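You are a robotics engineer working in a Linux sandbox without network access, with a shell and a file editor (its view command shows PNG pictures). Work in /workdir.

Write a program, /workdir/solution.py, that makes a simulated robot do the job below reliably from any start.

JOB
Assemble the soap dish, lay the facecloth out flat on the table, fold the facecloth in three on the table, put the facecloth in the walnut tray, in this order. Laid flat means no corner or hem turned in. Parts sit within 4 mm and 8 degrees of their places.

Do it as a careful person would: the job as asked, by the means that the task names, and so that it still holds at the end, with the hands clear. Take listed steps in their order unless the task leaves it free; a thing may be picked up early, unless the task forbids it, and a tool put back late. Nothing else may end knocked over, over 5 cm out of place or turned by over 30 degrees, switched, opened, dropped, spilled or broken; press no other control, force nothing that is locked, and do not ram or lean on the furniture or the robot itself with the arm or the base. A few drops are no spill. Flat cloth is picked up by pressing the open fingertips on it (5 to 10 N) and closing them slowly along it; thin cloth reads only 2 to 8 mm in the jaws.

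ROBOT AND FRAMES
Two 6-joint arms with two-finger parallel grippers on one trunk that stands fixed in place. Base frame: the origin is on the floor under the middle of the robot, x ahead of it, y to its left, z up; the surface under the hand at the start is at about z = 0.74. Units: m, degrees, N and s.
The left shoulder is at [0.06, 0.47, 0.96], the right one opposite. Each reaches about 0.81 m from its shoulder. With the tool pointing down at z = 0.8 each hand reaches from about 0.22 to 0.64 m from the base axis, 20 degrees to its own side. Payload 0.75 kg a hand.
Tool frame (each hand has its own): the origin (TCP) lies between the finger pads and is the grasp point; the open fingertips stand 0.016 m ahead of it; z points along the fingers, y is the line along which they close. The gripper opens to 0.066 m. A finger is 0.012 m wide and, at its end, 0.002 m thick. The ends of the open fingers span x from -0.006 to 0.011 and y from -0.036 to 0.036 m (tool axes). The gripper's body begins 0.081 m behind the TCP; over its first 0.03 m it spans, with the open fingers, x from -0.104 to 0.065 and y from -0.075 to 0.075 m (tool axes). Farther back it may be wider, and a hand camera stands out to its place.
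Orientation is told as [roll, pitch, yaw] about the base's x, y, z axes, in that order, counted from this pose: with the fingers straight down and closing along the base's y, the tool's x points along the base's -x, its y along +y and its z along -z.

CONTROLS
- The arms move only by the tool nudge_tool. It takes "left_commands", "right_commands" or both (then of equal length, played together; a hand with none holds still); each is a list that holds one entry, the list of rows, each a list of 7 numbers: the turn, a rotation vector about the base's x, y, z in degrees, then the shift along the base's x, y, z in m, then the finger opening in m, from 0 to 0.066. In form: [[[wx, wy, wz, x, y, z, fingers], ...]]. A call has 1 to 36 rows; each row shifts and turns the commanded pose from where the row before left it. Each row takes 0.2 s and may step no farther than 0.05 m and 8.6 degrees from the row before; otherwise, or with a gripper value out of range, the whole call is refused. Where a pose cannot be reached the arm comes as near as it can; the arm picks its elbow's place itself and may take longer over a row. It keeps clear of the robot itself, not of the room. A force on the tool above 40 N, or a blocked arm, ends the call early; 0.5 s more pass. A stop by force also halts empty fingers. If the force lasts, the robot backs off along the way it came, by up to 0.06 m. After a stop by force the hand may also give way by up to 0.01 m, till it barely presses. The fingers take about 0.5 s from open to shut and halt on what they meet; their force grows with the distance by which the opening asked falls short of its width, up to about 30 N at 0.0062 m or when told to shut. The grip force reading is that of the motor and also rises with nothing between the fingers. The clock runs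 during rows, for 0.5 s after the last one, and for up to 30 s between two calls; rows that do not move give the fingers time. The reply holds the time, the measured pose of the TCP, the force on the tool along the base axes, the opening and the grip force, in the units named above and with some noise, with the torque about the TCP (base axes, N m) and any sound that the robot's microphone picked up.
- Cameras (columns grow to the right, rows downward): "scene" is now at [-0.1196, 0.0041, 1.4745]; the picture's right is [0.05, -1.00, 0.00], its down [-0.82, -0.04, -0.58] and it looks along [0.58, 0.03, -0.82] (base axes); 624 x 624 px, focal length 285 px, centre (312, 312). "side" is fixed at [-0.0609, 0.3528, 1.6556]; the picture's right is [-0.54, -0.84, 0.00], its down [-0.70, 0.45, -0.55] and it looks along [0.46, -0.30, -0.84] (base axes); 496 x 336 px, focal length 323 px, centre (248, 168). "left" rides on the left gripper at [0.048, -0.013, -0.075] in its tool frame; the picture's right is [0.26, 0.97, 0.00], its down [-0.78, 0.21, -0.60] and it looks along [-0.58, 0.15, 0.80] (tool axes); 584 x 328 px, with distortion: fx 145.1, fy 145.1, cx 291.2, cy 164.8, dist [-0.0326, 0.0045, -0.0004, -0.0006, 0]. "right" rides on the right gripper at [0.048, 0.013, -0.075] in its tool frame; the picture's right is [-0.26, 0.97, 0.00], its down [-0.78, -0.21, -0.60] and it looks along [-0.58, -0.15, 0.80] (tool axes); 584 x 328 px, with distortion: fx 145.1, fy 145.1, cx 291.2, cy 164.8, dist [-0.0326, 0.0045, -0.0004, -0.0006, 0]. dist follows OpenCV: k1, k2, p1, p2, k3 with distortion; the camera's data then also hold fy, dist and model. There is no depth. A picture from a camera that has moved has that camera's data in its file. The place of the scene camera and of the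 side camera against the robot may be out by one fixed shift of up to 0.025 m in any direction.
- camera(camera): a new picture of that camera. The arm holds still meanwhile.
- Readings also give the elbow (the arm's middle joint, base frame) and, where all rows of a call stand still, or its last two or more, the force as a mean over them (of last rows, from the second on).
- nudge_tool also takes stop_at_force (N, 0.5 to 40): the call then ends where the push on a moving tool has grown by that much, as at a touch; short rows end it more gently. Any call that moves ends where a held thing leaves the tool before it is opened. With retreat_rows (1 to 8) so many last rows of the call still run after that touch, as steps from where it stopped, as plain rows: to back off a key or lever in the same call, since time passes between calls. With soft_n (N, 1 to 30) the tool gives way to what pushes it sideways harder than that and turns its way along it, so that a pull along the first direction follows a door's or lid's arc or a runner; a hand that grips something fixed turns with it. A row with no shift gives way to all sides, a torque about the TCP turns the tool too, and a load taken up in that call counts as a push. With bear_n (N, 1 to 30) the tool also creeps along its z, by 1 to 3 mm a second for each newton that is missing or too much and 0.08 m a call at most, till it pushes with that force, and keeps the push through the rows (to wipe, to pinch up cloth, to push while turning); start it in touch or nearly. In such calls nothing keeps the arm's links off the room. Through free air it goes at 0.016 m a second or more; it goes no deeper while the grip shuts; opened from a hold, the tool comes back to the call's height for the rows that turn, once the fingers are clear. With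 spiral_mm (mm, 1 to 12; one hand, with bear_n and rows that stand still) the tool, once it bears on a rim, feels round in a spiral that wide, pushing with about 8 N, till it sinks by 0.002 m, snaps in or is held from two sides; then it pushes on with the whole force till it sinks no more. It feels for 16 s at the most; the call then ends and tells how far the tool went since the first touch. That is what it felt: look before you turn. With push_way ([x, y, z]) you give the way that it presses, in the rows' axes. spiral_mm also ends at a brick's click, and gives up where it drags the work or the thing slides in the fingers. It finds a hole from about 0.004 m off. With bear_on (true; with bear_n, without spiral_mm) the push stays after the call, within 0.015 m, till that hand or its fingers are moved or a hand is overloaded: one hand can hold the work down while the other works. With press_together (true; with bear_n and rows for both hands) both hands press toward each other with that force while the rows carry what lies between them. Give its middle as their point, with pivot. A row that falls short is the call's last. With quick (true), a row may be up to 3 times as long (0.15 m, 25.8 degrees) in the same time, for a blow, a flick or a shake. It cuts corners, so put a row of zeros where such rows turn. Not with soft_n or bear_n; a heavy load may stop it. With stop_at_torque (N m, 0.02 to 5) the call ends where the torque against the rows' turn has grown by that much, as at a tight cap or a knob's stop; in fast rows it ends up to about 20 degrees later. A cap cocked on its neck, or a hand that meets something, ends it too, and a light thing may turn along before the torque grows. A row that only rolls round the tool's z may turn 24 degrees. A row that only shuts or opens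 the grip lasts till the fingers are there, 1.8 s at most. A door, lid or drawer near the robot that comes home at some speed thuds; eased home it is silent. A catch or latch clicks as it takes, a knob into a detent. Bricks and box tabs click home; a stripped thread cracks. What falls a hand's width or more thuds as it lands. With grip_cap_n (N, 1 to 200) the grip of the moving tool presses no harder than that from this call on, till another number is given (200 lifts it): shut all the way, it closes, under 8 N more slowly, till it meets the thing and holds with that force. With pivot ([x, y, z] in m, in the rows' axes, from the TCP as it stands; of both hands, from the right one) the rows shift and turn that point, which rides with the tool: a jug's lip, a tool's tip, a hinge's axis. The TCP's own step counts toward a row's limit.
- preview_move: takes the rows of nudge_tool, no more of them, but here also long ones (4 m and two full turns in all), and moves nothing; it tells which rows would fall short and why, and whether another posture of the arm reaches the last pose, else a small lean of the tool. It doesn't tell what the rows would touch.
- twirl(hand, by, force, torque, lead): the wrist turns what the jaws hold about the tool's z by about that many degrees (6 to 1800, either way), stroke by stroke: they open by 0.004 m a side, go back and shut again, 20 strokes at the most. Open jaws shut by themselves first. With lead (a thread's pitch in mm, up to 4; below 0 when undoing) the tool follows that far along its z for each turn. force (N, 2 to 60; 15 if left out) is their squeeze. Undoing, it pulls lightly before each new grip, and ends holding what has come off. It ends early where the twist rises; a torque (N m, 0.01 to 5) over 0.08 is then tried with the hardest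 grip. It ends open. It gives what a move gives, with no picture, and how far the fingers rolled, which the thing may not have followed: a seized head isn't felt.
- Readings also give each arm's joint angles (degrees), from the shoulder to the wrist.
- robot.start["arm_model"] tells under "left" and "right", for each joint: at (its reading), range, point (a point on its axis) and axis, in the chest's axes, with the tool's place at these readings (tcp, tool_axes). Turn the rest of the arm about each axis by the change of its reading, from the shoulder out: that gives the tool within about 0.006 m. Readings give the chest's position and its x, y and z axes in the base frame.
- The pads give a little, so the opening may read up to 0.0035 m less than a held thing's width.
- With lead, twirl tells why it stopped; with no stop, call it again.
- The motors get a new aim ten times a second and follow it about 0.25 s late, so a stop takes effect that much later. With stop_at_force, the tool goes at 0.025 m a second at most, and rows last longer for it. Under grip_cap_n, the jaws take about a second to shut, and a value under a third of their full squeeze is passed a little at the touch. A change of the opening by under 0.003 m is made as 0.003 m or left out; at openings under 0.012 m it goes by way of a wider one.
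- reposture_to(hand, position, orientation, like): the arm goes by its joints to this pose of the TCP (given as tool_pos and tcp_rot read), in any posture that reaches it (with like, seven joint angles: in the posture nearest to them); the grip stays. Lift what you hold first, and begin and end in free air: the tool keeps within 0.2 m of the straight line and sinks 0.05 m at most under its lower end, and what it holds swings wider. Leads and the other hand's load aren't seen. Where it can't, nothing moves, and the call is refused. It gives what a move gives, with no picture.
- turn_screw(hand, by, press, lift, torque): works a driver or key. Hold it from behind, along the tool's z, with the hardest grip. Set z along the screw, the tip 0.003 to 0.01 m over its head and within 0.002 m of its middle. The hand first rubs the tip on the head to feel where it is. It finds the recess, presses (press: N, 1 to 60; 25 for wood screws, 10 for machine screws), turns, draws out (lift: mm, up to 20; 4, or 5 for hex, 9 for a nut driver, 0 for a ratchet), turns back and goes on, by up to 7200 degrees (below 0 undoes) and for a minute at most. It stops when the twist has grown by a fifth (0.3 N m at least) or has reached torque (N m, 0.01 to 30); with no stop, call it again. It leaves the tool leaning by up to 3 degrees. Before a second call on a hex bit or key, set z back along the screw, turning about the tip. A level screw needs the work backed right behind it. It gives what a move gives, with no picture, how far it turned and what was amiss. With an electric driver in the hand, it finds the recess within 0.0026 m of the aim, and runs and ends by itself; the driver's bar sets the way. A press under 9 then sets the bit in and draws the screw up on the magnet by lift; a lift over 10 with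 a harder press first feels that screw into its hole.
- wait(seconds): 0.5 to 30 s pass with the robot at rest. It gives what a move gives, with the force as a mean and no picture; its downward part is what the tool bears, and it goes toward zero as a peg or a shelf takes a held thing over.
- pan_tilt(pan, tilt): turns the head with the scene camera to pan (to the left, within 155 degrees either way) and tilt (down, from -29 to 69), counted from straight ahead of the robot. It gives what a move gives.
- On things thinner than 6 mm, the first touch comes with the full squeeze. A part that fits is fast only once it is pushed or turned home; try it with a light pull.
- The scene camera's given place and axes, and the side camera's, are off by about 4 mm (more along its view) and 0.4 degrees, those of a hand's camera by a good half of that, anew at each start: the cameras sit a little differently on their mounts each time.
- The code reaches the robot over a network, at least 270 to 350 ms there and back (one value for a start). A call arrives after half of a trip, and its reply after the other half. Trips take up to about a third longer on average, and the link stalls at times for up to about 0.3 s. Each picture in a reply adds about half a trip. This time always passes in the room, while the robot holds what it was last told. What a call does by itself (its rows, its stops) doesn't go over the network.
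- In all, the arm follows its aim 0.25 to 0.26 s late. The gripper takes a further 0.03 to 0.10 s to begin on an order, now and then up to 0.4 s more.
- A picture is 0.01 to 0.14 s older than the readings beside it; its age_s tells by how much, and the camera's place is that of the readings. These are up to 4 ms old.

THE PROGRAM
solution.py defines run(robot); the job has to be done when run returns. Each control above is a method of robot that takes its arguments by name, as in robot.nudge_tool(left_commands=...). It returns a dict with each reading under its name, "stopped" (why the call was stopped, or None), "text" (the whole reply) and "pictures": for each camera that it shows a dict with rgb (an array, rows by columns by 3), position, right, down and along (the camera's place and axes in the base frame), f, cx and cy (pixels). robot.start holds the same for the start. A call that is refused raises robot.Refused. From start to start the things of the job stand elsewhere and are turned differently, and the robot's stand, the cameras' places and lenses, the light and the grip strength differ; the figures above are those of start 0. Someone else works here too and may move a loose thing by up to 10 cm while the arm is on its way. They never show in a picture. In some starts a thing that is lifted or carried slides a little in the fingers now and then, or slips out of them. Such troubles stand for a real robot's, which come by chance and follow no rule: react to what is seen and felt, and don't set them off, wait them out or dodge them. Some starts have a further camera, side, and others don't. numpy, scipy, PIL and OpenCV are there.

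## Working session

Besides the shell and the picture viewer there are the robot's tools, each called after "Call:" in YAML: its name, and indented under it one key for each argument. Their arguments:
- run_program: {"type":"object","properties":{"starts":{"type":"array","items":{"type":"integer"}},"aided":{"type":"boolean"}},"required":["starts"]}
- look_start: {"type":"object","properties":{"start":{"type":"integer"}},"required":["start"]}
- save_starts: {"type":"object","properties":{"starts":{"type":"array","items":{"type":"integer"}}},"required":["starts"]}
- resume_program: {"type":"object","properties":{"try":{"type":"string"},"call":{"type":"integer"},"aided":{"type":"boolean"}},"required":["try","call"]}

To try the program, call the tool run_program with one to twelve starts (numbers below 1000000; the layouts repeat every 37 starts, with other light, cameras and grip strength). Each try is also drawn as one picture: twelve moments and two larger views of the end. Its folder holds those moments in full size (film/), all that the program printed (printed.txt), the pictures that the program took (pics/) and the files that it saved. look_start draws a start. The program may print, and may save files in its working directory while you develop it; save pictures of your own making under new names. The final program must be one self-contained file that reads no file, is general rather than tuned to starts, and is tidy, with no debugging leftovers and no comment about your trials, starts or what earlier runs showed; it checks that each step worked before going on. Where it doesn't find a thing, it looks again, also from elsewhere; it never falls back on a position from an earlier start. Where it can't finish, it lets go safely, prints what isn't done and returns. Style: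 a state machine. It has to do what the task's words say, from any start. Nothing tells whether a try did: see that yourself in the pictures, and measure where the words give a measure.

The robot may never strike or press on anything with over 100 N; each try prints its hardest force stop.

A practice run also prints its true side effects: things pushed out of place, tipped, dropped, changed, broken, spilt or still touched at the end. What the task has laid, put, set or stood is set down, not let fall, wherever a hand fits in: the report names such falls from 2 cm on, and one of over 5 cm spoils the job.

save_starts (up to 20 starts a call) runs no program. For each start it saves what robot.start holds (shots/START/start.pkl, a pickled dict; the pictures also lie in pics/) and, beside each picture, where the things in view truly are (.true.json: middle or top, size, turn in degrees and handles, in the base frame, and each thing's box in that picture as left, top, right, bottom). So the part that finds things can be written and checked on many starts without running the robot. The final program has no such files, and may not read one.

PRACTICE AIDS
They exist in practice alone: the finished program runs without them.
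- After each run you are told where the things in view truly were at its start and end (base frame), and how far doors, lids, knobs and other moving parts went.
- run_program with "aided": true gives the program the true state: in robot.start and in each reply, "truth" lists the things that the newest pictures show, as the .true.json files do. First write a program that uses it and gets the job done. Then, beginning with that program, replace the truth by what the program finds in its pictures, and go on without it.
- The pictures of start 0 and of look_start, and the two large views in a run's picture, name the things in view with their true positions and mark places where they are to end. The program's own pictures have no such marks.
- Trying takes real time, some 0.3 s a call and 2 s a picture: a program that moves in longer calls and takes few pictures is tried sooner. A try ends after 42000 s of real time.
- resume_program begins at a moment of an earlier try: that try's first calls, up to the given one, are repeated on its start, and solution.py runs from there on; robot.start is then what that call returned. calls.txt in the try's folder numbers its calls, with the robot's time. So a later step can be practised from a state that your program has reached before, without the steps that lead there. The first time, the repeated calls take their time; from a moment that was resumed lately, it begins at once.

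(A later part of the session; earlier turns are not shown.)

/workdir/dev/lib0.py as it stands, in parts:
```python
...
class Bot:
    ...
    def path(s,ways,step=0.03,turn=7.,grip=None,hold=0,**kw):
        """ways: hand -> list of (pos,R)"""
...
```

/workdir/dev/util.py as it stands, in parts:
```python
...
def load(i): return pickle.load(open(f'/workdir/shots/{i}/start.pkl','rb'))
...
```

```bash
cd /workdir && cat dev/exp.py; cat dev/util.py | head -80; python3 - <<'E'
import pickle,glob,sys
sys.path.insert(0,'dev')
import exp
for f in sorted(glob.glob('runs/080_start1/p0*.pkl'))[:16]:
    d=pickle.load(open(f,'rb'))
    print(f, list(d.keys()) if f.endswith('000_left_.pkl') else '')
    r=d.get('r') or d.get('reply')
    if r: print('   ',r['left_joint angles'],r['left_tool_pos'],r['left_tcp_rot'],r['left_force'],r['stopped'])
E
```

```text
import sys,os,time; sys.path.insert(0,'/workdir/dev')
from i_job import *
from dbg import *
from util import load
def start_no(): return int(os.getcwd().split('start')[-1].split('_')[0])
def begin(robot,cls=Station,fresh=False):
    """station with calibration, from the cache where there is one"""
    d=Dbg(robot); n=start_no(); f='/workdir/cal/%d.pkl'%n
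    if os.path.exists(f) and not fresh:
        c=pickle.load(open(f,'rb'))
        real=d.start
        d.start=dict(real); d.start['pictures']=c['pictures']
        s=cls(d); s.arms.offsets=c['offsets']; s.arms.friction=c['friction']; s.eyes.mounts=c['mounts']; s.eyes.given_mounts=c['given']; s.things=c['things']
    else:
        s=cls(d); print('survey',Station.survey(s) or Station.survey(s),list(s.things))
        pickle.dump(dict(pictures={k:robot.start['pictures'][k] for k in MOUNT_SPREAD},offsets=s.arms.offsets,friction=s.arms.friction,mounts=s.eyes.mounts,given=s.eyes.given_mounts,things=s.things),open(f,'wb'))
    d.extra=lambda:dict(mounts=s.eyes.mounts,given=s.eyes.given_mounts,offsets=s.arms.offsets,things=dict(s.things))
    return d,s
def view_of(p):
    """calibrated view from a saved picture"""
    class A: offsets=p['offsets']
    e=Eyes.__new__(Eyes); e.arms=A; e.mounts=p['mounts']; e.given_mounts=p['given']
    return e.view(p['cam'],p)
import contextlib, traceback
SUMMARY=[]
def note(*a):
    print(*a); SUMMARY.append(' '.join(map(str,a)))
def quiet(f):
    def run(robot):
        with open('log.txt','w') as fh, contextlib.redirect_stdout(fh):
            try: f(robot)
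            except Exception: note(traceback.format_exc()[-900:])
        print(*SUMMARY,sep='\n')
    return run

NAMES=dict(dish='china soap dish',rack='bamboo soap rack',soap='pink rose soap')
class DevJob(Job):
    def run(self,state='explore'):
        d=self.arms.robot
        while state!='finished':
            self.visits[state]+=1
            if self.visits[state]>self.MOST_VISITS[state]: raise GiveUp(state)
            d.tag=state; self.info=''; print('==',state,'pic',d.n,'call',d.calls,'t',self.arms.reply['t'])
            n=d.n; self.acts=''; nxt=getattr(self,state)()
            note('%s p%d c%d %s%s'%(state,n,d.calls,self.info,self.acts)); state=nxt
    def look_at_cloth(self,z=CLOTH_TOP):
        o=super().look_at_cloth(z); d=self.arms.robot; c=d.truth.get('facecloth',{})
        if o is not None:
            r=o.rectangle(0); _,l,w=o.strip()
            self.info='open %s a%.2f '%(c.get('lies_open'),o.area/.0896)+(str((sides(r)*1000).round().astype(int))+' d%.1f'%max(t.doubt() for t in r) if r and o.area>.04 else 'box %.3f %.3f fill %.2f'%(l,w,o.area/l/w))
            if d.tag=='check': self.info+=' in %.3f'%self.things['walnut tray'].distance(o.points).max()
            print('  ',self.info,c.get('own_corners'))
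        return o
    def spread(self,p): self.acts+=' spread'; return super().spread(p)
    def drag(self,h,*a): self.acts+=' drag '+h; return super().drag(h,*a)
    def hang_out(self,h): self.acts+=' hang '+h; return super().hang_out(h)
    def grab(self,o): self.acts+=' grab'; return super().grab(o)
    def put(self,n): self.acts+=' put '+n; return super().put(n)
    def take_off_soap(self): self.acts+=' soap off'; return super().take_off_soap()
    def pinch(self,t):
        ok=super().pinch(t)
        if not ok: self.acts+=' NOPINCH'
        return ok
    def carry(self,p,**k):
        ok=super().carry(p,**k)
        if not ok: self.acts+=' LOST'
        return ok
    def track(self,v,n):
        ok=super().track(v,n)
        if ok: self.acts+=' MOVED '+n
        return ok
def resume(robot,run,cls=None):
    """job with the knowledge that an earlier run had at its last picture before this moment"""
    import glob
    cls=cls or DevJob
    d=Dbg(robot); s=cls.__new__(cls)
    ps=[pickle.load(open(f,'rb')) for f in sorted(glob.glob('/workdir/runs/%s_start%d/p*.pkl'%(run,start_no())))]
    ps=[p for p in ps if p['reading']['t']<=robot.start['t']+1e-3] or ps[:1]; p=ps[-1]
    init=Eyes.__init__; Eyes.__init__=lambda e,arms:setattr(e,'arms',arms)
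    s.__init__(d); Eyes.__init__=init
    s.eyes.mounts=p['mounts']; s.eyes.given_mounts=p['given']; s.arms.offsets=p['offsets']; s.arms.friction=p['friction']; s.things=p['things']
    d.truth=dict(p['truth'])
    d.extra=lambda:dict(mounts=s.eyes.mounts,given=s.eyes.given_mounts,offsets=s.arms.offsets,things=dict(s.things),friction=s.arms.friction)
    return d,s
import pickle, json, cv2, numpy as np
def load(i): return pickle.load(open(f'/workdir/shots/{i}/start.pkl','rb'))
def truth(i):
    d={}
    for c in ['scene','side','left','right']:
        try: t=json.load(open(f'/workdir/shots/{i}/pics/000_{c}.true.json'))
        except Exception: continue
        for th in t['things']: d.setdefault(th['name'],th)
    return d
def project(p,P):
    P=np.asarray(P,float); d=P-np.asarray(p['position'])
    z=d@np.asarray(p['along']); x=d@np.asarray(p['right'])/z; y=d@np.asarray(p['down'])/z
    if 'dist' in p:
        k1,k2,p1,p2,k3=p['dist']; r2=x*x+y*y; g=1+k1*r2+k2*r2*r2+k3*r2**3
        x,y=x*g+2*p1*x*y+p2*(r2+2*x*x), y*g+p1*(r2+2*y*y)+2*p2*x*y
    return np.stack([p['f']*x+p['cx'],p.get('fy',p['f'])*y+p['cy']],-1)
def ortho(p,x0,x1,y0,y1,z,res):
    xs=np.arange(x1,x0,-res); ys=np.arange(y1,y0,-res)
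    X,Y=np.meshgrid(xs,ys,indexing='ij')
    uv=project(p,np.stack([X,Y,np.full_like(X,z)],-1)).astype(np.float32)
    return cv2.remap(p['rgb'],uv[...,0]-0.5,uv[...,1]-0.5,cv2.INTER_CUBIC)
runs/080_start1/p000_left_.pkl ['position', 'right', 'down', 'along', 'f', 'cx', 'cy', 'fy', 'dist', 'model', 'age_s', 'rgb', 'reading', 'truth', 'cam', 'tag', 'mounts', 'given', 'offsets', 'things', 'friction']
runs/080_start1/p001_left_.pkl 
runs/080_start1/p002_left_.pkl 
runs/080_start1/p003_left_after.pkl 
runs/080_start1/p004_left_.pkl 
runs/080_start1/p005_left_.pkl 
runs/080_start1/p006_left_.pkl 
runs/080_start1/p007_left_mess.pkl 
runs/080_start1/p008_left_assemble.pkl 
runs/080_start1/p009_left_assemble.pkl 
runs/080_start1/p010_left_assemble.pkl 
runs/080_start1/p011_left_assemble.pkl 
runs/080_start1/p012_left_after.pkl 
runs/080_start1/p013_left_assemble.pkl 
runs/080_start1/p014_left_assemble.pkl 
runs/080_start1/p015_left_assemble.pkl 
```

```bash
cd /workdir && cat dev/dbg.py; python3 - <<'E'
import pickle,glob,sys
sys.path.insert(0,'dev')
import exp
for f in sorted(glob.glob('runs/080_start1/p0*.pkl'))[:20]:
    d=pickle.load(open(f,'rb'))
    r=d['reading']
    print(f[-24:],r['t'],r['left_joint angles'],r['left_tool_pos'],r['left_tcp_rot'],r['left_force'],r.get('stopped'))
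E
cat runs/080_start1/printed.txt | tail -30
```

```text
import pickle, numpy as np
np.set_printoptions(precision=3,suppress=True,linewidth=200)
class Dbg:
    """wraps the robot: saves each picture with readings and truth"""
    def __init__(s,robot):
        s.robot=robot; s.n=0; s.calls=-1; s.truth={}; s.start=robot.start; s.Refused=robot.Refused; s.tag=''; s.take(robot.start); s.r=robot.start; s.extra=lambda:{}
    def take(s,r):
        s.calls+=1
        if 'left_tool_pos' in r: s.r=r
        for t in r.get('truth',[])[::-1]: s.truth[t['name']]=t
        return r
    def __getattr__(s,k):
        f=getattr(s.robot,k); return lambda **kw: s.take(f(**kw))
    def camera(s,camera):
        r=s.take(s.robot.camera(camera=camera)); p=dict(r['pictures'][camera])
        p['reading']={k:v for k,v in s.r.items() if k not in('pictures','text','truth')}; p['truth']=dict(s.truth); p['cam']=camera; p['tag']=s.tag; p.update(s.extra())
        pickle.dump(p,open('p%03d_%s_%s.pkl'%(s.n,camera,s.tag),'wb')); s.n+=1
        return r
    def pic(s,cam,tag='',quiet=False):
        s.tag=tag; s.camera(cam); s.tag=''
        c=s.truth.get('facecloth')
        if c and not quiet: print('   pic',s.n-1,cam,tag,c['own_corners'],c['lies_open'],c['top_z'], {k:v for k,v in c.items() if k not in('own_corners','lies_open','top_z','name','corners','box','centre')})
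    def corners(s): return np.array(s.truth['facecloth']['own_corners'])
    def show(s,tag,hs=('left','right')):
        r=s.r
        print('%-10s t=%.1f stop=%s'%(tag,r['t'],r['stopped']),*['| %s %s %s F%s w%s'%(h[0],r[h+'_tool_pos'],r[h+'_tcp_rot'],r[h+'_force'],r[h+'_grip_width']) for h in hs],*[l for l in r['text'].split('\n') if 'reach' in l or 'sound' in l])
80_start1/p000_left_.pkl 11.5 [55.5, 17.9, 0.0, 115.1, -0.4, 46.0, 57.7] [0.2717, 0.1647, 0.8225] [-0.6, -0.8, 2.0] [-5.2, 9.2, 2.0] None
80_start1/p001_left_.pkl 15.3 [44.1, 6.9, 0.0, 132.4, 1.2, 38.9, 45.6] [0.2714, 0.2614, 0.8234] [-1.8, -0.7, 2.4] [7.2, -7.6, -4.1] None
80_start1/p002_left_.pkl 19.6 [26.9, 40.4, 0.0, 96.2, 18.5, 78.7, 20.4] [0.3328, 0.2614, 0.7755] [0.0, 38.6, 2.9] [-9.4, 3.7, 4.2] None
art1/p003_left_after.pkl 49.1 [25.9, 15.9, 0.0, 126.8, 22.2, 45.8, -131.8] [0.3061, 0.29, 0.8025] [1.1, -16.9, -141.1] [-0.5, -0.5, -9.6] None
80_start1/p004_left_.pkl 59.2 [33.4, 16.4, 0.0, 123.0, 12.2, 51.9, -175.4] [0.2929, 0.2767, 0.8099] [7.1, -12.4, 158.9] [0.5, 0.2, -5.0] None
80_start1/p005_left_.pkl 68.5 [35.5, 16.2, 0.0, 122.7, 10.1, 52.0, -175.3] [0.2899, 0.2724, 0.8108] [5.8, -11.9, 155.7] [4.9, -0.8, -4.1] None
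80_start1/p006_left_.pkl 72.7 [36.0, 16.1, 0.0, 122.6, 9.5, 52.1, -175.3] [0.2891, 0.2714, 0.8114] [5.4, -11.7, 154.8] [2.4, -1.8, -4.7] None
tart1/p007_left_mess.pkl 81.9 [36.5, 11.5, 0.0, 121.1, 8.3, 58.3, -174.5] [0.2882, 0.2704, 0.8443] [5.1, -11.7, 153.6] [-0.1, 0.7, -8.6] None
1/p008_left_assemble.pkl 90.2 [38.6, 11.4, 0.0, 120.5, 6.9, 58.6, -175.3] [0.2859, 0.2636, 0.8462] [4.3, -11.1, 149.9] [-5.9, 5.3, -1.1] None
1/p009_left_assemble.pkl 98.8 [40.3, 11.5, 0.0, 120.5, 5.3, 58.4, -175.2] [0.283, 0.2604, 0.8458] [3.1, -10.8, 147.5] [2.1, -1.0, 0.9] None
1/p010_left_assemble.pkl 108.0 [41.9, 11.4, 0.0, 120.6, 3.9, 58.0, -175.3] [0.2801, 0.2573, 0.8449] [2.0, -10.4, 145.1] [4.9, -4.4, -0.6] None
1/p011_left_assemble.pkl 112.0 [42.1, 11.4, 0.0, 120.7, 3.5, 58.0, -175.3] [0.2796, 0.2573, 0.8448] [1.8, -10.4, 144.6] [0.4, 0.5, 0.4] None
art1/p012_left_after.pkl 121.3 [42.5, 7.1, 0.0, 118.9, 2.8, 64.2, -175.0] [0.2781, 0.258, 0.8777] [1.4, -10.3, 143.8] [1.1, 0.2, -7.8] None
1/p013_left_assemble.pkl 129.4 [44.3, 6.9, 0.0, 118.4, 1.6, 64.1, -175.2] [0.2763, 0.2517, 0.8803] [0.5, -9.5, 141.3] [-0.4, 2.6, -2.1] None
1/p014_left_assemble.pkl 137.5 [45.3, 6.9, 0.0, 118.4, 0.7, 63.8, -175.1] [0.2752, 0.2488, 0.8803] [-0.2, -9.1, 140.0] [3.5, -2.2, 1.1] None
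1/p015_left_assemble.pkl 141.6 [45.6, 6.9, 0.0, 118.5, 0.4, 63.6, -175.1] [0.2747, 0.2487, 0.8797] [-0.4, -9.0, 139.6] [3.1, -1.6, 1.7] None
art1/p016_left_after.pkl 150.7 [46.0, 3.6, 0.0, 115.9, 0.1, 69.5, -175.2] [0.2736, 0.2482, 0.9104] [-0.7, -9.0, 139.0] [1.8, 0.0, -8.1] None
1/p017_left_assemble.pkl 158.9 [47.3, 3.5, 0.0, 115.5, -0.6, 69.5, -175.1] [0.2722, 0.243, 0.9127] [-1.3, -8.5, 137.4] [-1.5, 2.0, -2.4] None
1/p018_left_assemble.pkl 167.3 [48.4, 3.5, 0.0, 115.6, -1.4, 69.2, -175.2] [0.2701, 0.2403, 0.9124] [-1.9, -8.2, 136.0] [2.8, -2.2, 1.9] None
1/p019_left_assemble.pkl 171.4 [48.5, 3.5, 0.0, 115.8, -1.4, 68.6, -175.2] [0.2697, 0.2394, 0.9115] [-1.9, -7.8, 135.8] [3.3, -3.6, 1.1] None
   after dish [0.271, 0.165, 0.755] y0.0 t0 | rack [0.273, 0.264, 0.756] y37.0 t180 | soap [0.269, 0.356, 0.758] y2.0 t0 |
   mess ('rack', 0, 0.015, 8, 0.002) dish [0.271, 0.165, 0.755] y0.0 t0 | rack [0.273, 0.264, 0.756] y37.0 t180 | soap [0.269, 0.356, 0.758] y2.0 t0 |
spoilt at call 43
   after dish [0.271, 0.165, 0.755] y0.0 t0 | rack [0.273, 0.264, 0.756] y37.0 t180 | soap [0.269, 0.356, 0.758] y2.0 t0 |
assemble p8 c73  TURN
   after dish [0.271, 0.165, 0.755] y0.0 t0 | rack [0.273, 0.264, 0.756] y37.0 t180 | soap [0.269, 0.356, 0.758] y2.0 t0 |
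assemble p13 c96  TURN
   after dish [0.271, 0.165, 0.755] y0.0 t0 | rack [0.273, 0.264, 0.756] y37.0 t180 | soap [0.269, 0.356, 0.758] y2.0 t0 |
assemble p17 c119  TURN
   after dish [0.271, 0.165, 0.755] y0.0 t0 | rack [0.273, 0.264, 0.756] y37.0 t180 | soap [0.269, 0.356, 0.758] y2.0 t0 |
assemble p21 c142  TURN
   after dish [0.271, 0.165, 0.755] y0.0 t0 | rack [0.273, 0.264, 0.756] y37.0 t180 | soap [0.269, 0.356, 0.758] y2.0 t0 |
assemble p25 c165  TURN
   after dish [0.271, 0.165, 0.755] y0.0 t0 | rack [0.273, 0.264, 0.756] y37.0 t180 | soap [0.269, 0.356, 0.758] y2.0 t0 |
assemble p29 c188  TURN
   after dish [0.271, 0.165, 0.755] y0.0 t0 | rack [0.273, 0.264, 0.756] y37.0 t180 | soap [0.269, 0.356, 0.758] y2.0 t0 |
assemble p33 c211  TURN
   assemble dish [0.271, 0.165, 0.755] y0.0 t0 | rack [0.273, 0.264, 0.756] y37.0 t180 | soap [0.269, 0.356, 0.758] y2.0 t0 |
```

```bash
cd /workdir && cat dev/f_handle.py; cat dev/i_job.py
```

```text
from e_base import *  # JOIN

# ---------------------------------------------------------------- taking hold

PAD = np.array([0.0044, 0.0, FINGERTIP])    # the middle between the fingertips, in the tool's axes
DECK_FRONT, DECK_TOP = 0.195, 0.83
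RIM = 0.008
PINCH_OUTSIDE = 0.007                       # how far beside the cloth the outer finger is set down
CORNERS = np.array([[-1, 1], [1, 1], [1, -1], [-1, -1]]) / 2      # near left, far left, far right, near right
FULL_REACH = 0.71                           # farther from its shoulder than this, a wrist comes straight and may flip


def hand_points(opening):
    """Points that the fingertips sweep as they shut, and on the outside of the fingers and the gripper's body."""
    rings = [((-0.002, 0.011), y, FINGERTIP) for y in np.linspace(0, opening / 2 + 0.003, 5)]
    rings += [((-0.005, 0.011), opening / 2 + 0.009, 0.006), ((-0.008, 0.012), opening / 2 + 0.016, -0.004),
              ((-0.011, 0.013), opening / 2 + 0.02, -0.011), ((-0.015, 0.015), opening / 2 + 0.028, -0.025),
              ((0.04, 0.065), 0.03, -0.07), ((-0.04, 0.04), 0.075, -0.081), ((-0.104, 0.065), 0.04, -0.081)]
    return np.array([(x, sign * y, z) for xs, y, z in rings for x in xs for sign in (1, -1)])


def yaw_of(tool):
    """The yaw that the tool would have if it were set upright by the shortest way."""
    return heading(-(turn(lean_of(tool) * unit(np.cross(tool[:, 2], -UP))) @ tool)[:, 0])


def pinch_opening(tip):
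    return 0.054 if tip.thickness else 0.04


def tips_at(hand, place, yaw):
    """The pose that brings the fingertips to a place, or as near to it as the arm reaches."""
    outward = at(place - SHOULDER[hand], 0)
    place = place - max(np.linalg.norm(outward) - FULL_REACH, 0) * unit(outward)
    tool = reaching(hand, place + FINGERTIP * UP, yaw)
    return place - tool @ PAD, tool


class Handler(Station):
    """Knows where a hand fits, and pinches, carries and lets go of cloth."""
    unseen = np.zeros(2)        # the last tip that a hand's camera didn't show
    cramped = np.zeros(2)       # the last tip that, seen from close by, left the fingers no room
    misses = 0                  # pinches in a row that took nothing

    def room(self, places):
        """How far places on the table are from the nearest tray."""
        return np.minimum(*(self.things[name].distance(places) for name in TRAYS))

    def leaflet_room(self, places):
        if not len(self.leaflet):
            return np.full(np.shape(places)[:-1], 1.0)
        return spatial.cKDTree(self.leaflet).query(np.asarray(places)[..., :2])[0]

    def fits(self, position, tool, opening, but=(), margin=0.004):
        """Whether a hand in this pose is clear of the deck, the leaflet, the trays and what is on the grey one."""
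        points = position + hand_points(opening) @ tool.T
        height = points[:, 2] - TABLE
        blocked = (points[:, 0] < DECK_FRONT) & (points[:, 2] < DECK_TOP)
        blocked |= self.leaflet_room(points) < 0.02 - 0.1 * height
        for name in self.things.keys() - but:
            thing = self.things[name]
            distance = thing.distance(points)
            over = distance < 0.003 if name != "walnut tray" else np.abs(distance + RIM / 2) < RIM / 2 + 0.003
            blocked |= over & (points[:, 2] < thing.top[2] + margin)
        return not blocked.any()

    def floor(self, place):
        return TRAY_FLOOR if self.things["walnut tray"].distance(place) < 0 else TABLE

    def pinch_pose(self, hand, tip):
        """The best pose for pinching up a tip, one finger on the cloth and one beside it: (cost, pose or None)."""
        if np.linalg.norm(tip.place - self.cramped) < 0.005:
            return np.inf, None
        opening = pinch_opening(tip)
        spot = tip.place + (opening / 2 - PINCH_OUTSIDE) * way(tip.inward)
        spot = at(spot, self.floor(spot) + 0.003 + tip.thickness / 2)
        slant = turn(np.degrees(np.arcsin(tip.thickness / opening)) * at(way(tip.inward - 90), 0))
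        outward = heading(spot - SHOULDER[hand])
        skews = (0,) if tip.thickness else (0, 15, -15, 30, -30, 45, -45)
        for cost, skew, lean in sorted(((k / 30) ** 2 + (n / 30) ** 2, k, n) for k in skews for n in range(0, 49, 4)):
            yaw = wrap(tip.inward - 90 + skew, 180)
            tool = slant @ pointing(yaw, lean, outward + wrap(yaw - outward, 180))
            position = spot - tool @ PAD
            if reachable(hand, position, tool) and self.fits(position, tool, opening):
                return cost, (position, tool)
        return np.inf, None

    def choose_place(self, width=SHORT):
        """The corners of a free place on the table for the flat cloth, where the hands reach them best."""
        own = CORNERS * [LONG + SHORT - width, width]
        rim = np.vstack([np.linspace(own[i - 1], own[i], 15, endpoint=False) for i in (1, 2, 3, 0)])
        centres = Plan((0.44, -0.06), 0.16, 0.005).grid().reshape(-1, 1, 2)
        shoulders = np.array([SHOULDER[h][:2] for h in ("left", "left", "right", "right")])
        best = (np.inf, None)
        for yaw in range(-21, 40, 3):
            places = centres + rim @ rot_z(yaw)[:2, :2].T
            corners = places[:, ::15]
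            room = np.minimum(self.room(places), self.things["walnut tray"].distance(places) - 0.015).min(1)
            reach = np.linalg.norm(corners - shoulders, axis=2).max(1)
            cost = reach + 4 * np.maximum(reach - 0.66, 0) - 2 * np.minimum(room, 0.04) - 6 * np.minimum(room, 0.02)
            cost += 10 * np.maximum(0.26 - corners[..., 0].min(1), 0) + 3 * np.maximum(corners[..., 0].max(1) - 0.63, 0)
            cost += 3 * np.maximum(0.11 - self.leaflet_room(corners[:, 1:3]).min(1), 0)
            if cost.min() < best[0]:
                best = (cost.min(), corners[cost.argmin()])
        return best[1]

    def tips(self, hand):
        position, tool = self.arms.pose(hand)
        return position + tool @ PAD

    def holds(self, hand):
        return self.arms.width(hand) > 0.0012

    def seen_from_hand(self, hand, tip):
        """Where the hand's camera shows a tip of the cloth, or None if it has gone."""
        outline = find_cloth(self.eyes.look(hand), self.floor(tip.place) + 0.003 + tip.thickness)
        if outline is None:
            return None
        alike = [t.place for t in outline.tips() if not tip.thickness]
        for places, within in ((alike, 0.025), (outline.points if tip.doubt() > 2 else [], 0.015 + tip.thickness)):
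            seen = min(places, key=lambda place: np.linalg.norm(place - tip.place), default=None)
            if seen is not None and np.linalg.norm(seen - tip.place) < within:
                return seen
        return None

    def pinch(self, tips):
        """Pinches up a tip of the cloth with each of these hands, if it is still there; whether all hold it."""
        self.misses += 1
        poses = {h: self.pinch_pose(h, tip)[1] for h, tip in tips.items()}
        opening = max(map(pinch_opening, tips.values()))
        if None in poses.values():
            return False
        if not self.travel({h: (p + 0.07 * UP, tool) for h, (p, tool) in poses.items()}, jaw=opening):
            return False
        for hand, tip in tips.items():
            seen = self.seen_from_hand(hand, tip)
            print("      seen", hand, None if seen is None else (seen - tip.place).round(3))  # DEV
            if seen is not None:
                poses[hand] = (poses[hand][0] + at(seen - tip.place, 0), poses[hand][1])
            elif np.linalg.norm(tip.place - self.unseen) > 0.01:
                self.unseen = tip.place
                return False
            if not self.fits(*poses[hand], opening):
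                print("      no room", hand)  # DEV
                poses[hand] = self.pinch_pose(hand, tip.moved_to(tip.place if seen is None else seen))[1]
                if poses[hand] is None:
                    self.cramped = tip.place
                    return False
        self.arms.go({h: (p + 0.03 * UP, tool) for h, (p, tool) in poses.items()}, step=0.02)
        self.arms.go({h: (p + 0.006 * UP, tool) for h, (p, tool) in poses.items()}, step=0.012)
        print("      off", *[(self.arms.position(h) - poses[h][0]).round(3) for h in poses], [round(lean_of(t)) for _, t in poses.values()])  # DEV
        return self.press_and_close(tips, opening)

    def press_and_close(self, hands, opening):
        self.arms.jaws(hands, opening, 5, bear_n=7)
        closing = [[0.0] * 6 + [w] for w in np.r_[np.arange(opening - 0.005, 0.013, -0.005), 0.0, 0.0]]
        if not self.arms.send(dict.fromkeys(hands, closing), bear_n=7):
            self.arms.jaws(hands, 0.0, 2)
        print("      held", [self.arms.width(h) for h in hands])  # DEV
        if not all(map(self.holds, hands)):
            return False
        self.misses = 0
        return True

    def carry(self, paths, **options):
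        """paths: for each hand a list of (place of the fingertips, yaw). Whether all hands still hold the cloth.

        After a stop, hands that still hold it go on to the paths' ends."""
        paths = {h: [tips_at(h, *stop) for stop in path] for h, path in paths.items()}
        for _ in range(3):
            if self.arms.follow(paths, **options) or not any(map(self.holds, paths)):
                break
            print("      cut short:", self.arms.reply["stopped"], [l for l in self.arms.reply["text"].split("\n") if "reach" in l])  # DEV
            paths = {h: path[-1:] for h, path in paths.items()}
        print("      carried", self.arms.reply["stopped"], [self.arms.width(h) for h in paths], *[(self.arms.position(h) - paths[h][-1][0]).round(3) for h in paths])  # DEV
        return all(map(self.holds, paths))

    def let_go(self, hands, opening=0.03):
        self.arms.jaws(hands, opening, 2)
        self.arms.go({h: (self.arms.position(h) + max(TABLE + 0.1 - self.tips(h)[2], 0.0) * UP, self.arms.tool(h))
                      for h in hands}, step=0.015)
from h_dish import *  # JOIN

# ---------------------------------------------------------------- the job as a state machine

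STEPS = ("assemble the soap dish", "lay the facecloth flat", "fold it in three", "put it in the walnut tray",
         "see that the soap dish is still assembled")
CORNER_HANDS = ("left", "left", "right", "right")


def measures(corners, lengths, widths):
    """Whether a rectangle's left and right side lie in one range, and its far and near side in another."""
    return bool(corners) and all(low < side < high for side, (low, high) in zip(sides(corners), (lengths, widths) * 2))


class Job(DishWork, ClothWork):
    """Each state looks whether the step before it worked, acts on what it sees and names the next state."""
    MOST_VISITS = {"explore": 6, "assemble": 18, "flatten": 25, "fold_near": 8, "fold_far": 12, "put_away": 10,
                   "check": 10}

    def __init__(self, robot):
        super().__init__(robot)
        self.visits = dict.fromkeys(self.MOST_VISITS, 0)
        self.assembled = self.hung = False
        self.cloth_steps = 0
        self.puts = dict.fromkeys(PARTS, 0)
        self.nearly_flat = 0
        self.corners = None
        self.share_open = 0.0
        self.doubtful = np.zeros((1, 2))        # corners by which the cloth is better not lifted next

    def left_to_do(self):
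        return STEPS[:not self.assembled] + STEPS[1 + self.cloth_steps:]

    def run(self, state="explore"):
        while state != "finished":
            self.visits[state] += 1
            if self.visits[state] > self.MOST_VISITS[state]:
                raise GiveUp("too many attempts to " + state.replace("_", " "))
            try:
                state = getattr(self, state)()
            except (self.arms.robot.Refused, ValueError, cv2.error) as trouble:
                print("Beginning the step anew after:", trouble)
                self.free_hands()

    def free_hands(self):
        """Sets down whatever a hand still holds and takes both hands away."""
        for hand in HANDS:
            if self.arms.jaw[hand] == 0 and self.holds(hand):
                position, tool = self.arms.pose(hand)
                self.arms.go({hand: (at(position, LOW + FINGERTIP), tool)}, step=0.012, free=False, stop_at_force=12)
        self.let_go(HANDS, OPEN)
        self.travel(ASIDE)

    def explore(self):
        known = self.things, dict(self.eyes.mounts), self.arms.offsets
        if self.survey():
            return "assemble"
        self.things, self.eyes.mounts, self.arms.offsets = known
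        return "assemble" if self.things else "explore"

    def in_place(self, name):
        """Whether a part sits well enough: at first better than asked, to allow for the error of seeing it."""
        settled = self.assembled or self.covering(name)
        return self.seated(name, 0.004 if settled else 0.003 + 0.0003 * min(self.puts[name] // 2, 3))

    def assemble(self):
        if not self.locate("dish"):
            return "explore"
        for name in ("rack", "soap"):
            if not (self.in_place(name) or self.locate(name)):
                return "explore"
            if not self.in_place(name):
                self.assembled = False
                if self.covering(name):
                    self.take_off_soap()
                elif self.things[name].on_its_back:
                    self.turn_rack_over()
                else:
                    self.puts[name] += 1
                    self.put(name)
                return "assemble"
        self.assembled = True
        self.travel(ASIDE)
        return "finished" if self.cloth_steps == 3 else "flatten"

    def lies_flat(self, outline):
        """Whether the cloth, hung out and laid down, lies flat within reach; each near miss asks a little less."""
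        if not (self.hung and self.corners and self.room(outline.points).min() > 0
                and all(self.pinch_pose(hand, tip)[0] < 4 for hand, tip in zip(CORNER_HANDS, self.corners))):
            return False
        flaw = outline.flaw(self.corners)
        print("   flaw %.2f" % flaw)  # DEV
        self.nearly_flat += flaw < 2.5
        return flaw < 1 + 0.25 * max(self.nearly_flat - 2, 0)

    def flatten(self):
        self.cloth_steps = 0
        outline = self.look_at_cloth()
        if outline is None:
            return "flatten"
        self.corners = outline.rectangle(0)
        if self.lies_flat(outline):
            self.cloth_steps = 1
            return "fold_near"
        share = outline.area / (LONG * SHORT)
        cost, pair = self.best_pair(outline, self.doubtful)
        self.hung = cost < 5 and self.misses < 3
        if self.hung:
            print("   spread %.1f" % cost, *[t.place for t in pair.values()])  # DEV
            self.doubtful = self.spread(pair)
        else:
            self.loosen(outline, hang=not self.misses and share < min(self.share_open + 0.05, 0.45))
        self.share_open = share
        return "flatten"

    def fold_near(self):
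        near_left, far_left, far_right, near_right = self.corners
        self.fold((near_left, near_right), (far_left, far_right), 0.645, TABLE + 0.006)
        return "fold_far"

    def fold_far(self):
        outline = self.look_at_cloth()
        corners = outline and outline.rectangle(0)
        if not corners:
            return "flatten"
        near_left, far_left, far_right, near_right = corners
        if not measures(corners, (0.6 * LONG, 0.73 * LONG), (SHORT - 0.02, SHORT + 0.02)):
            self.doubtful = np.array([near_left.place, near_right.place])
            return "flatten"
        self.fold((far_left, far_right), (near_left, near_right), 0.965, TABLE + 0.014)
        return "put_away"

    def put_away(self):
        outline = self.look_at_cloth(TABLE + STRIP_THICKNESS)
        if outline is None or not outline.folded_in_three():
            return "fold_far"
        self.cloth_steps = 2
        return "check" if self.stow(outline.strip()[0]) else "flatten"

    def check(self):
        outline = self.look_at_cloth(TRAY_FLOOR + STRIP_THICKNESS)
        if outline is None or not outline.folded_in_three(0.015):
            return "flatten"
        if self.things["walnut tray"].distance(outline.points).max() > 0.008:
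            return "check" if self.stow(outline.strip()[0]) else "flatten"
        if self.slipped and self.visits["check"] < 4:
            return "flatten"
        self.cloth_steps = 3
        return "assemble"


def run(robot):
    job = Job(robot)
    try:
        job.run()
        print("The job is done.")
    except GiveUp as reason:
        job.free_hands()
        print("Stopped: %s. Not done: %s." % (reason, "; ".join(job.left_to_do())))
```

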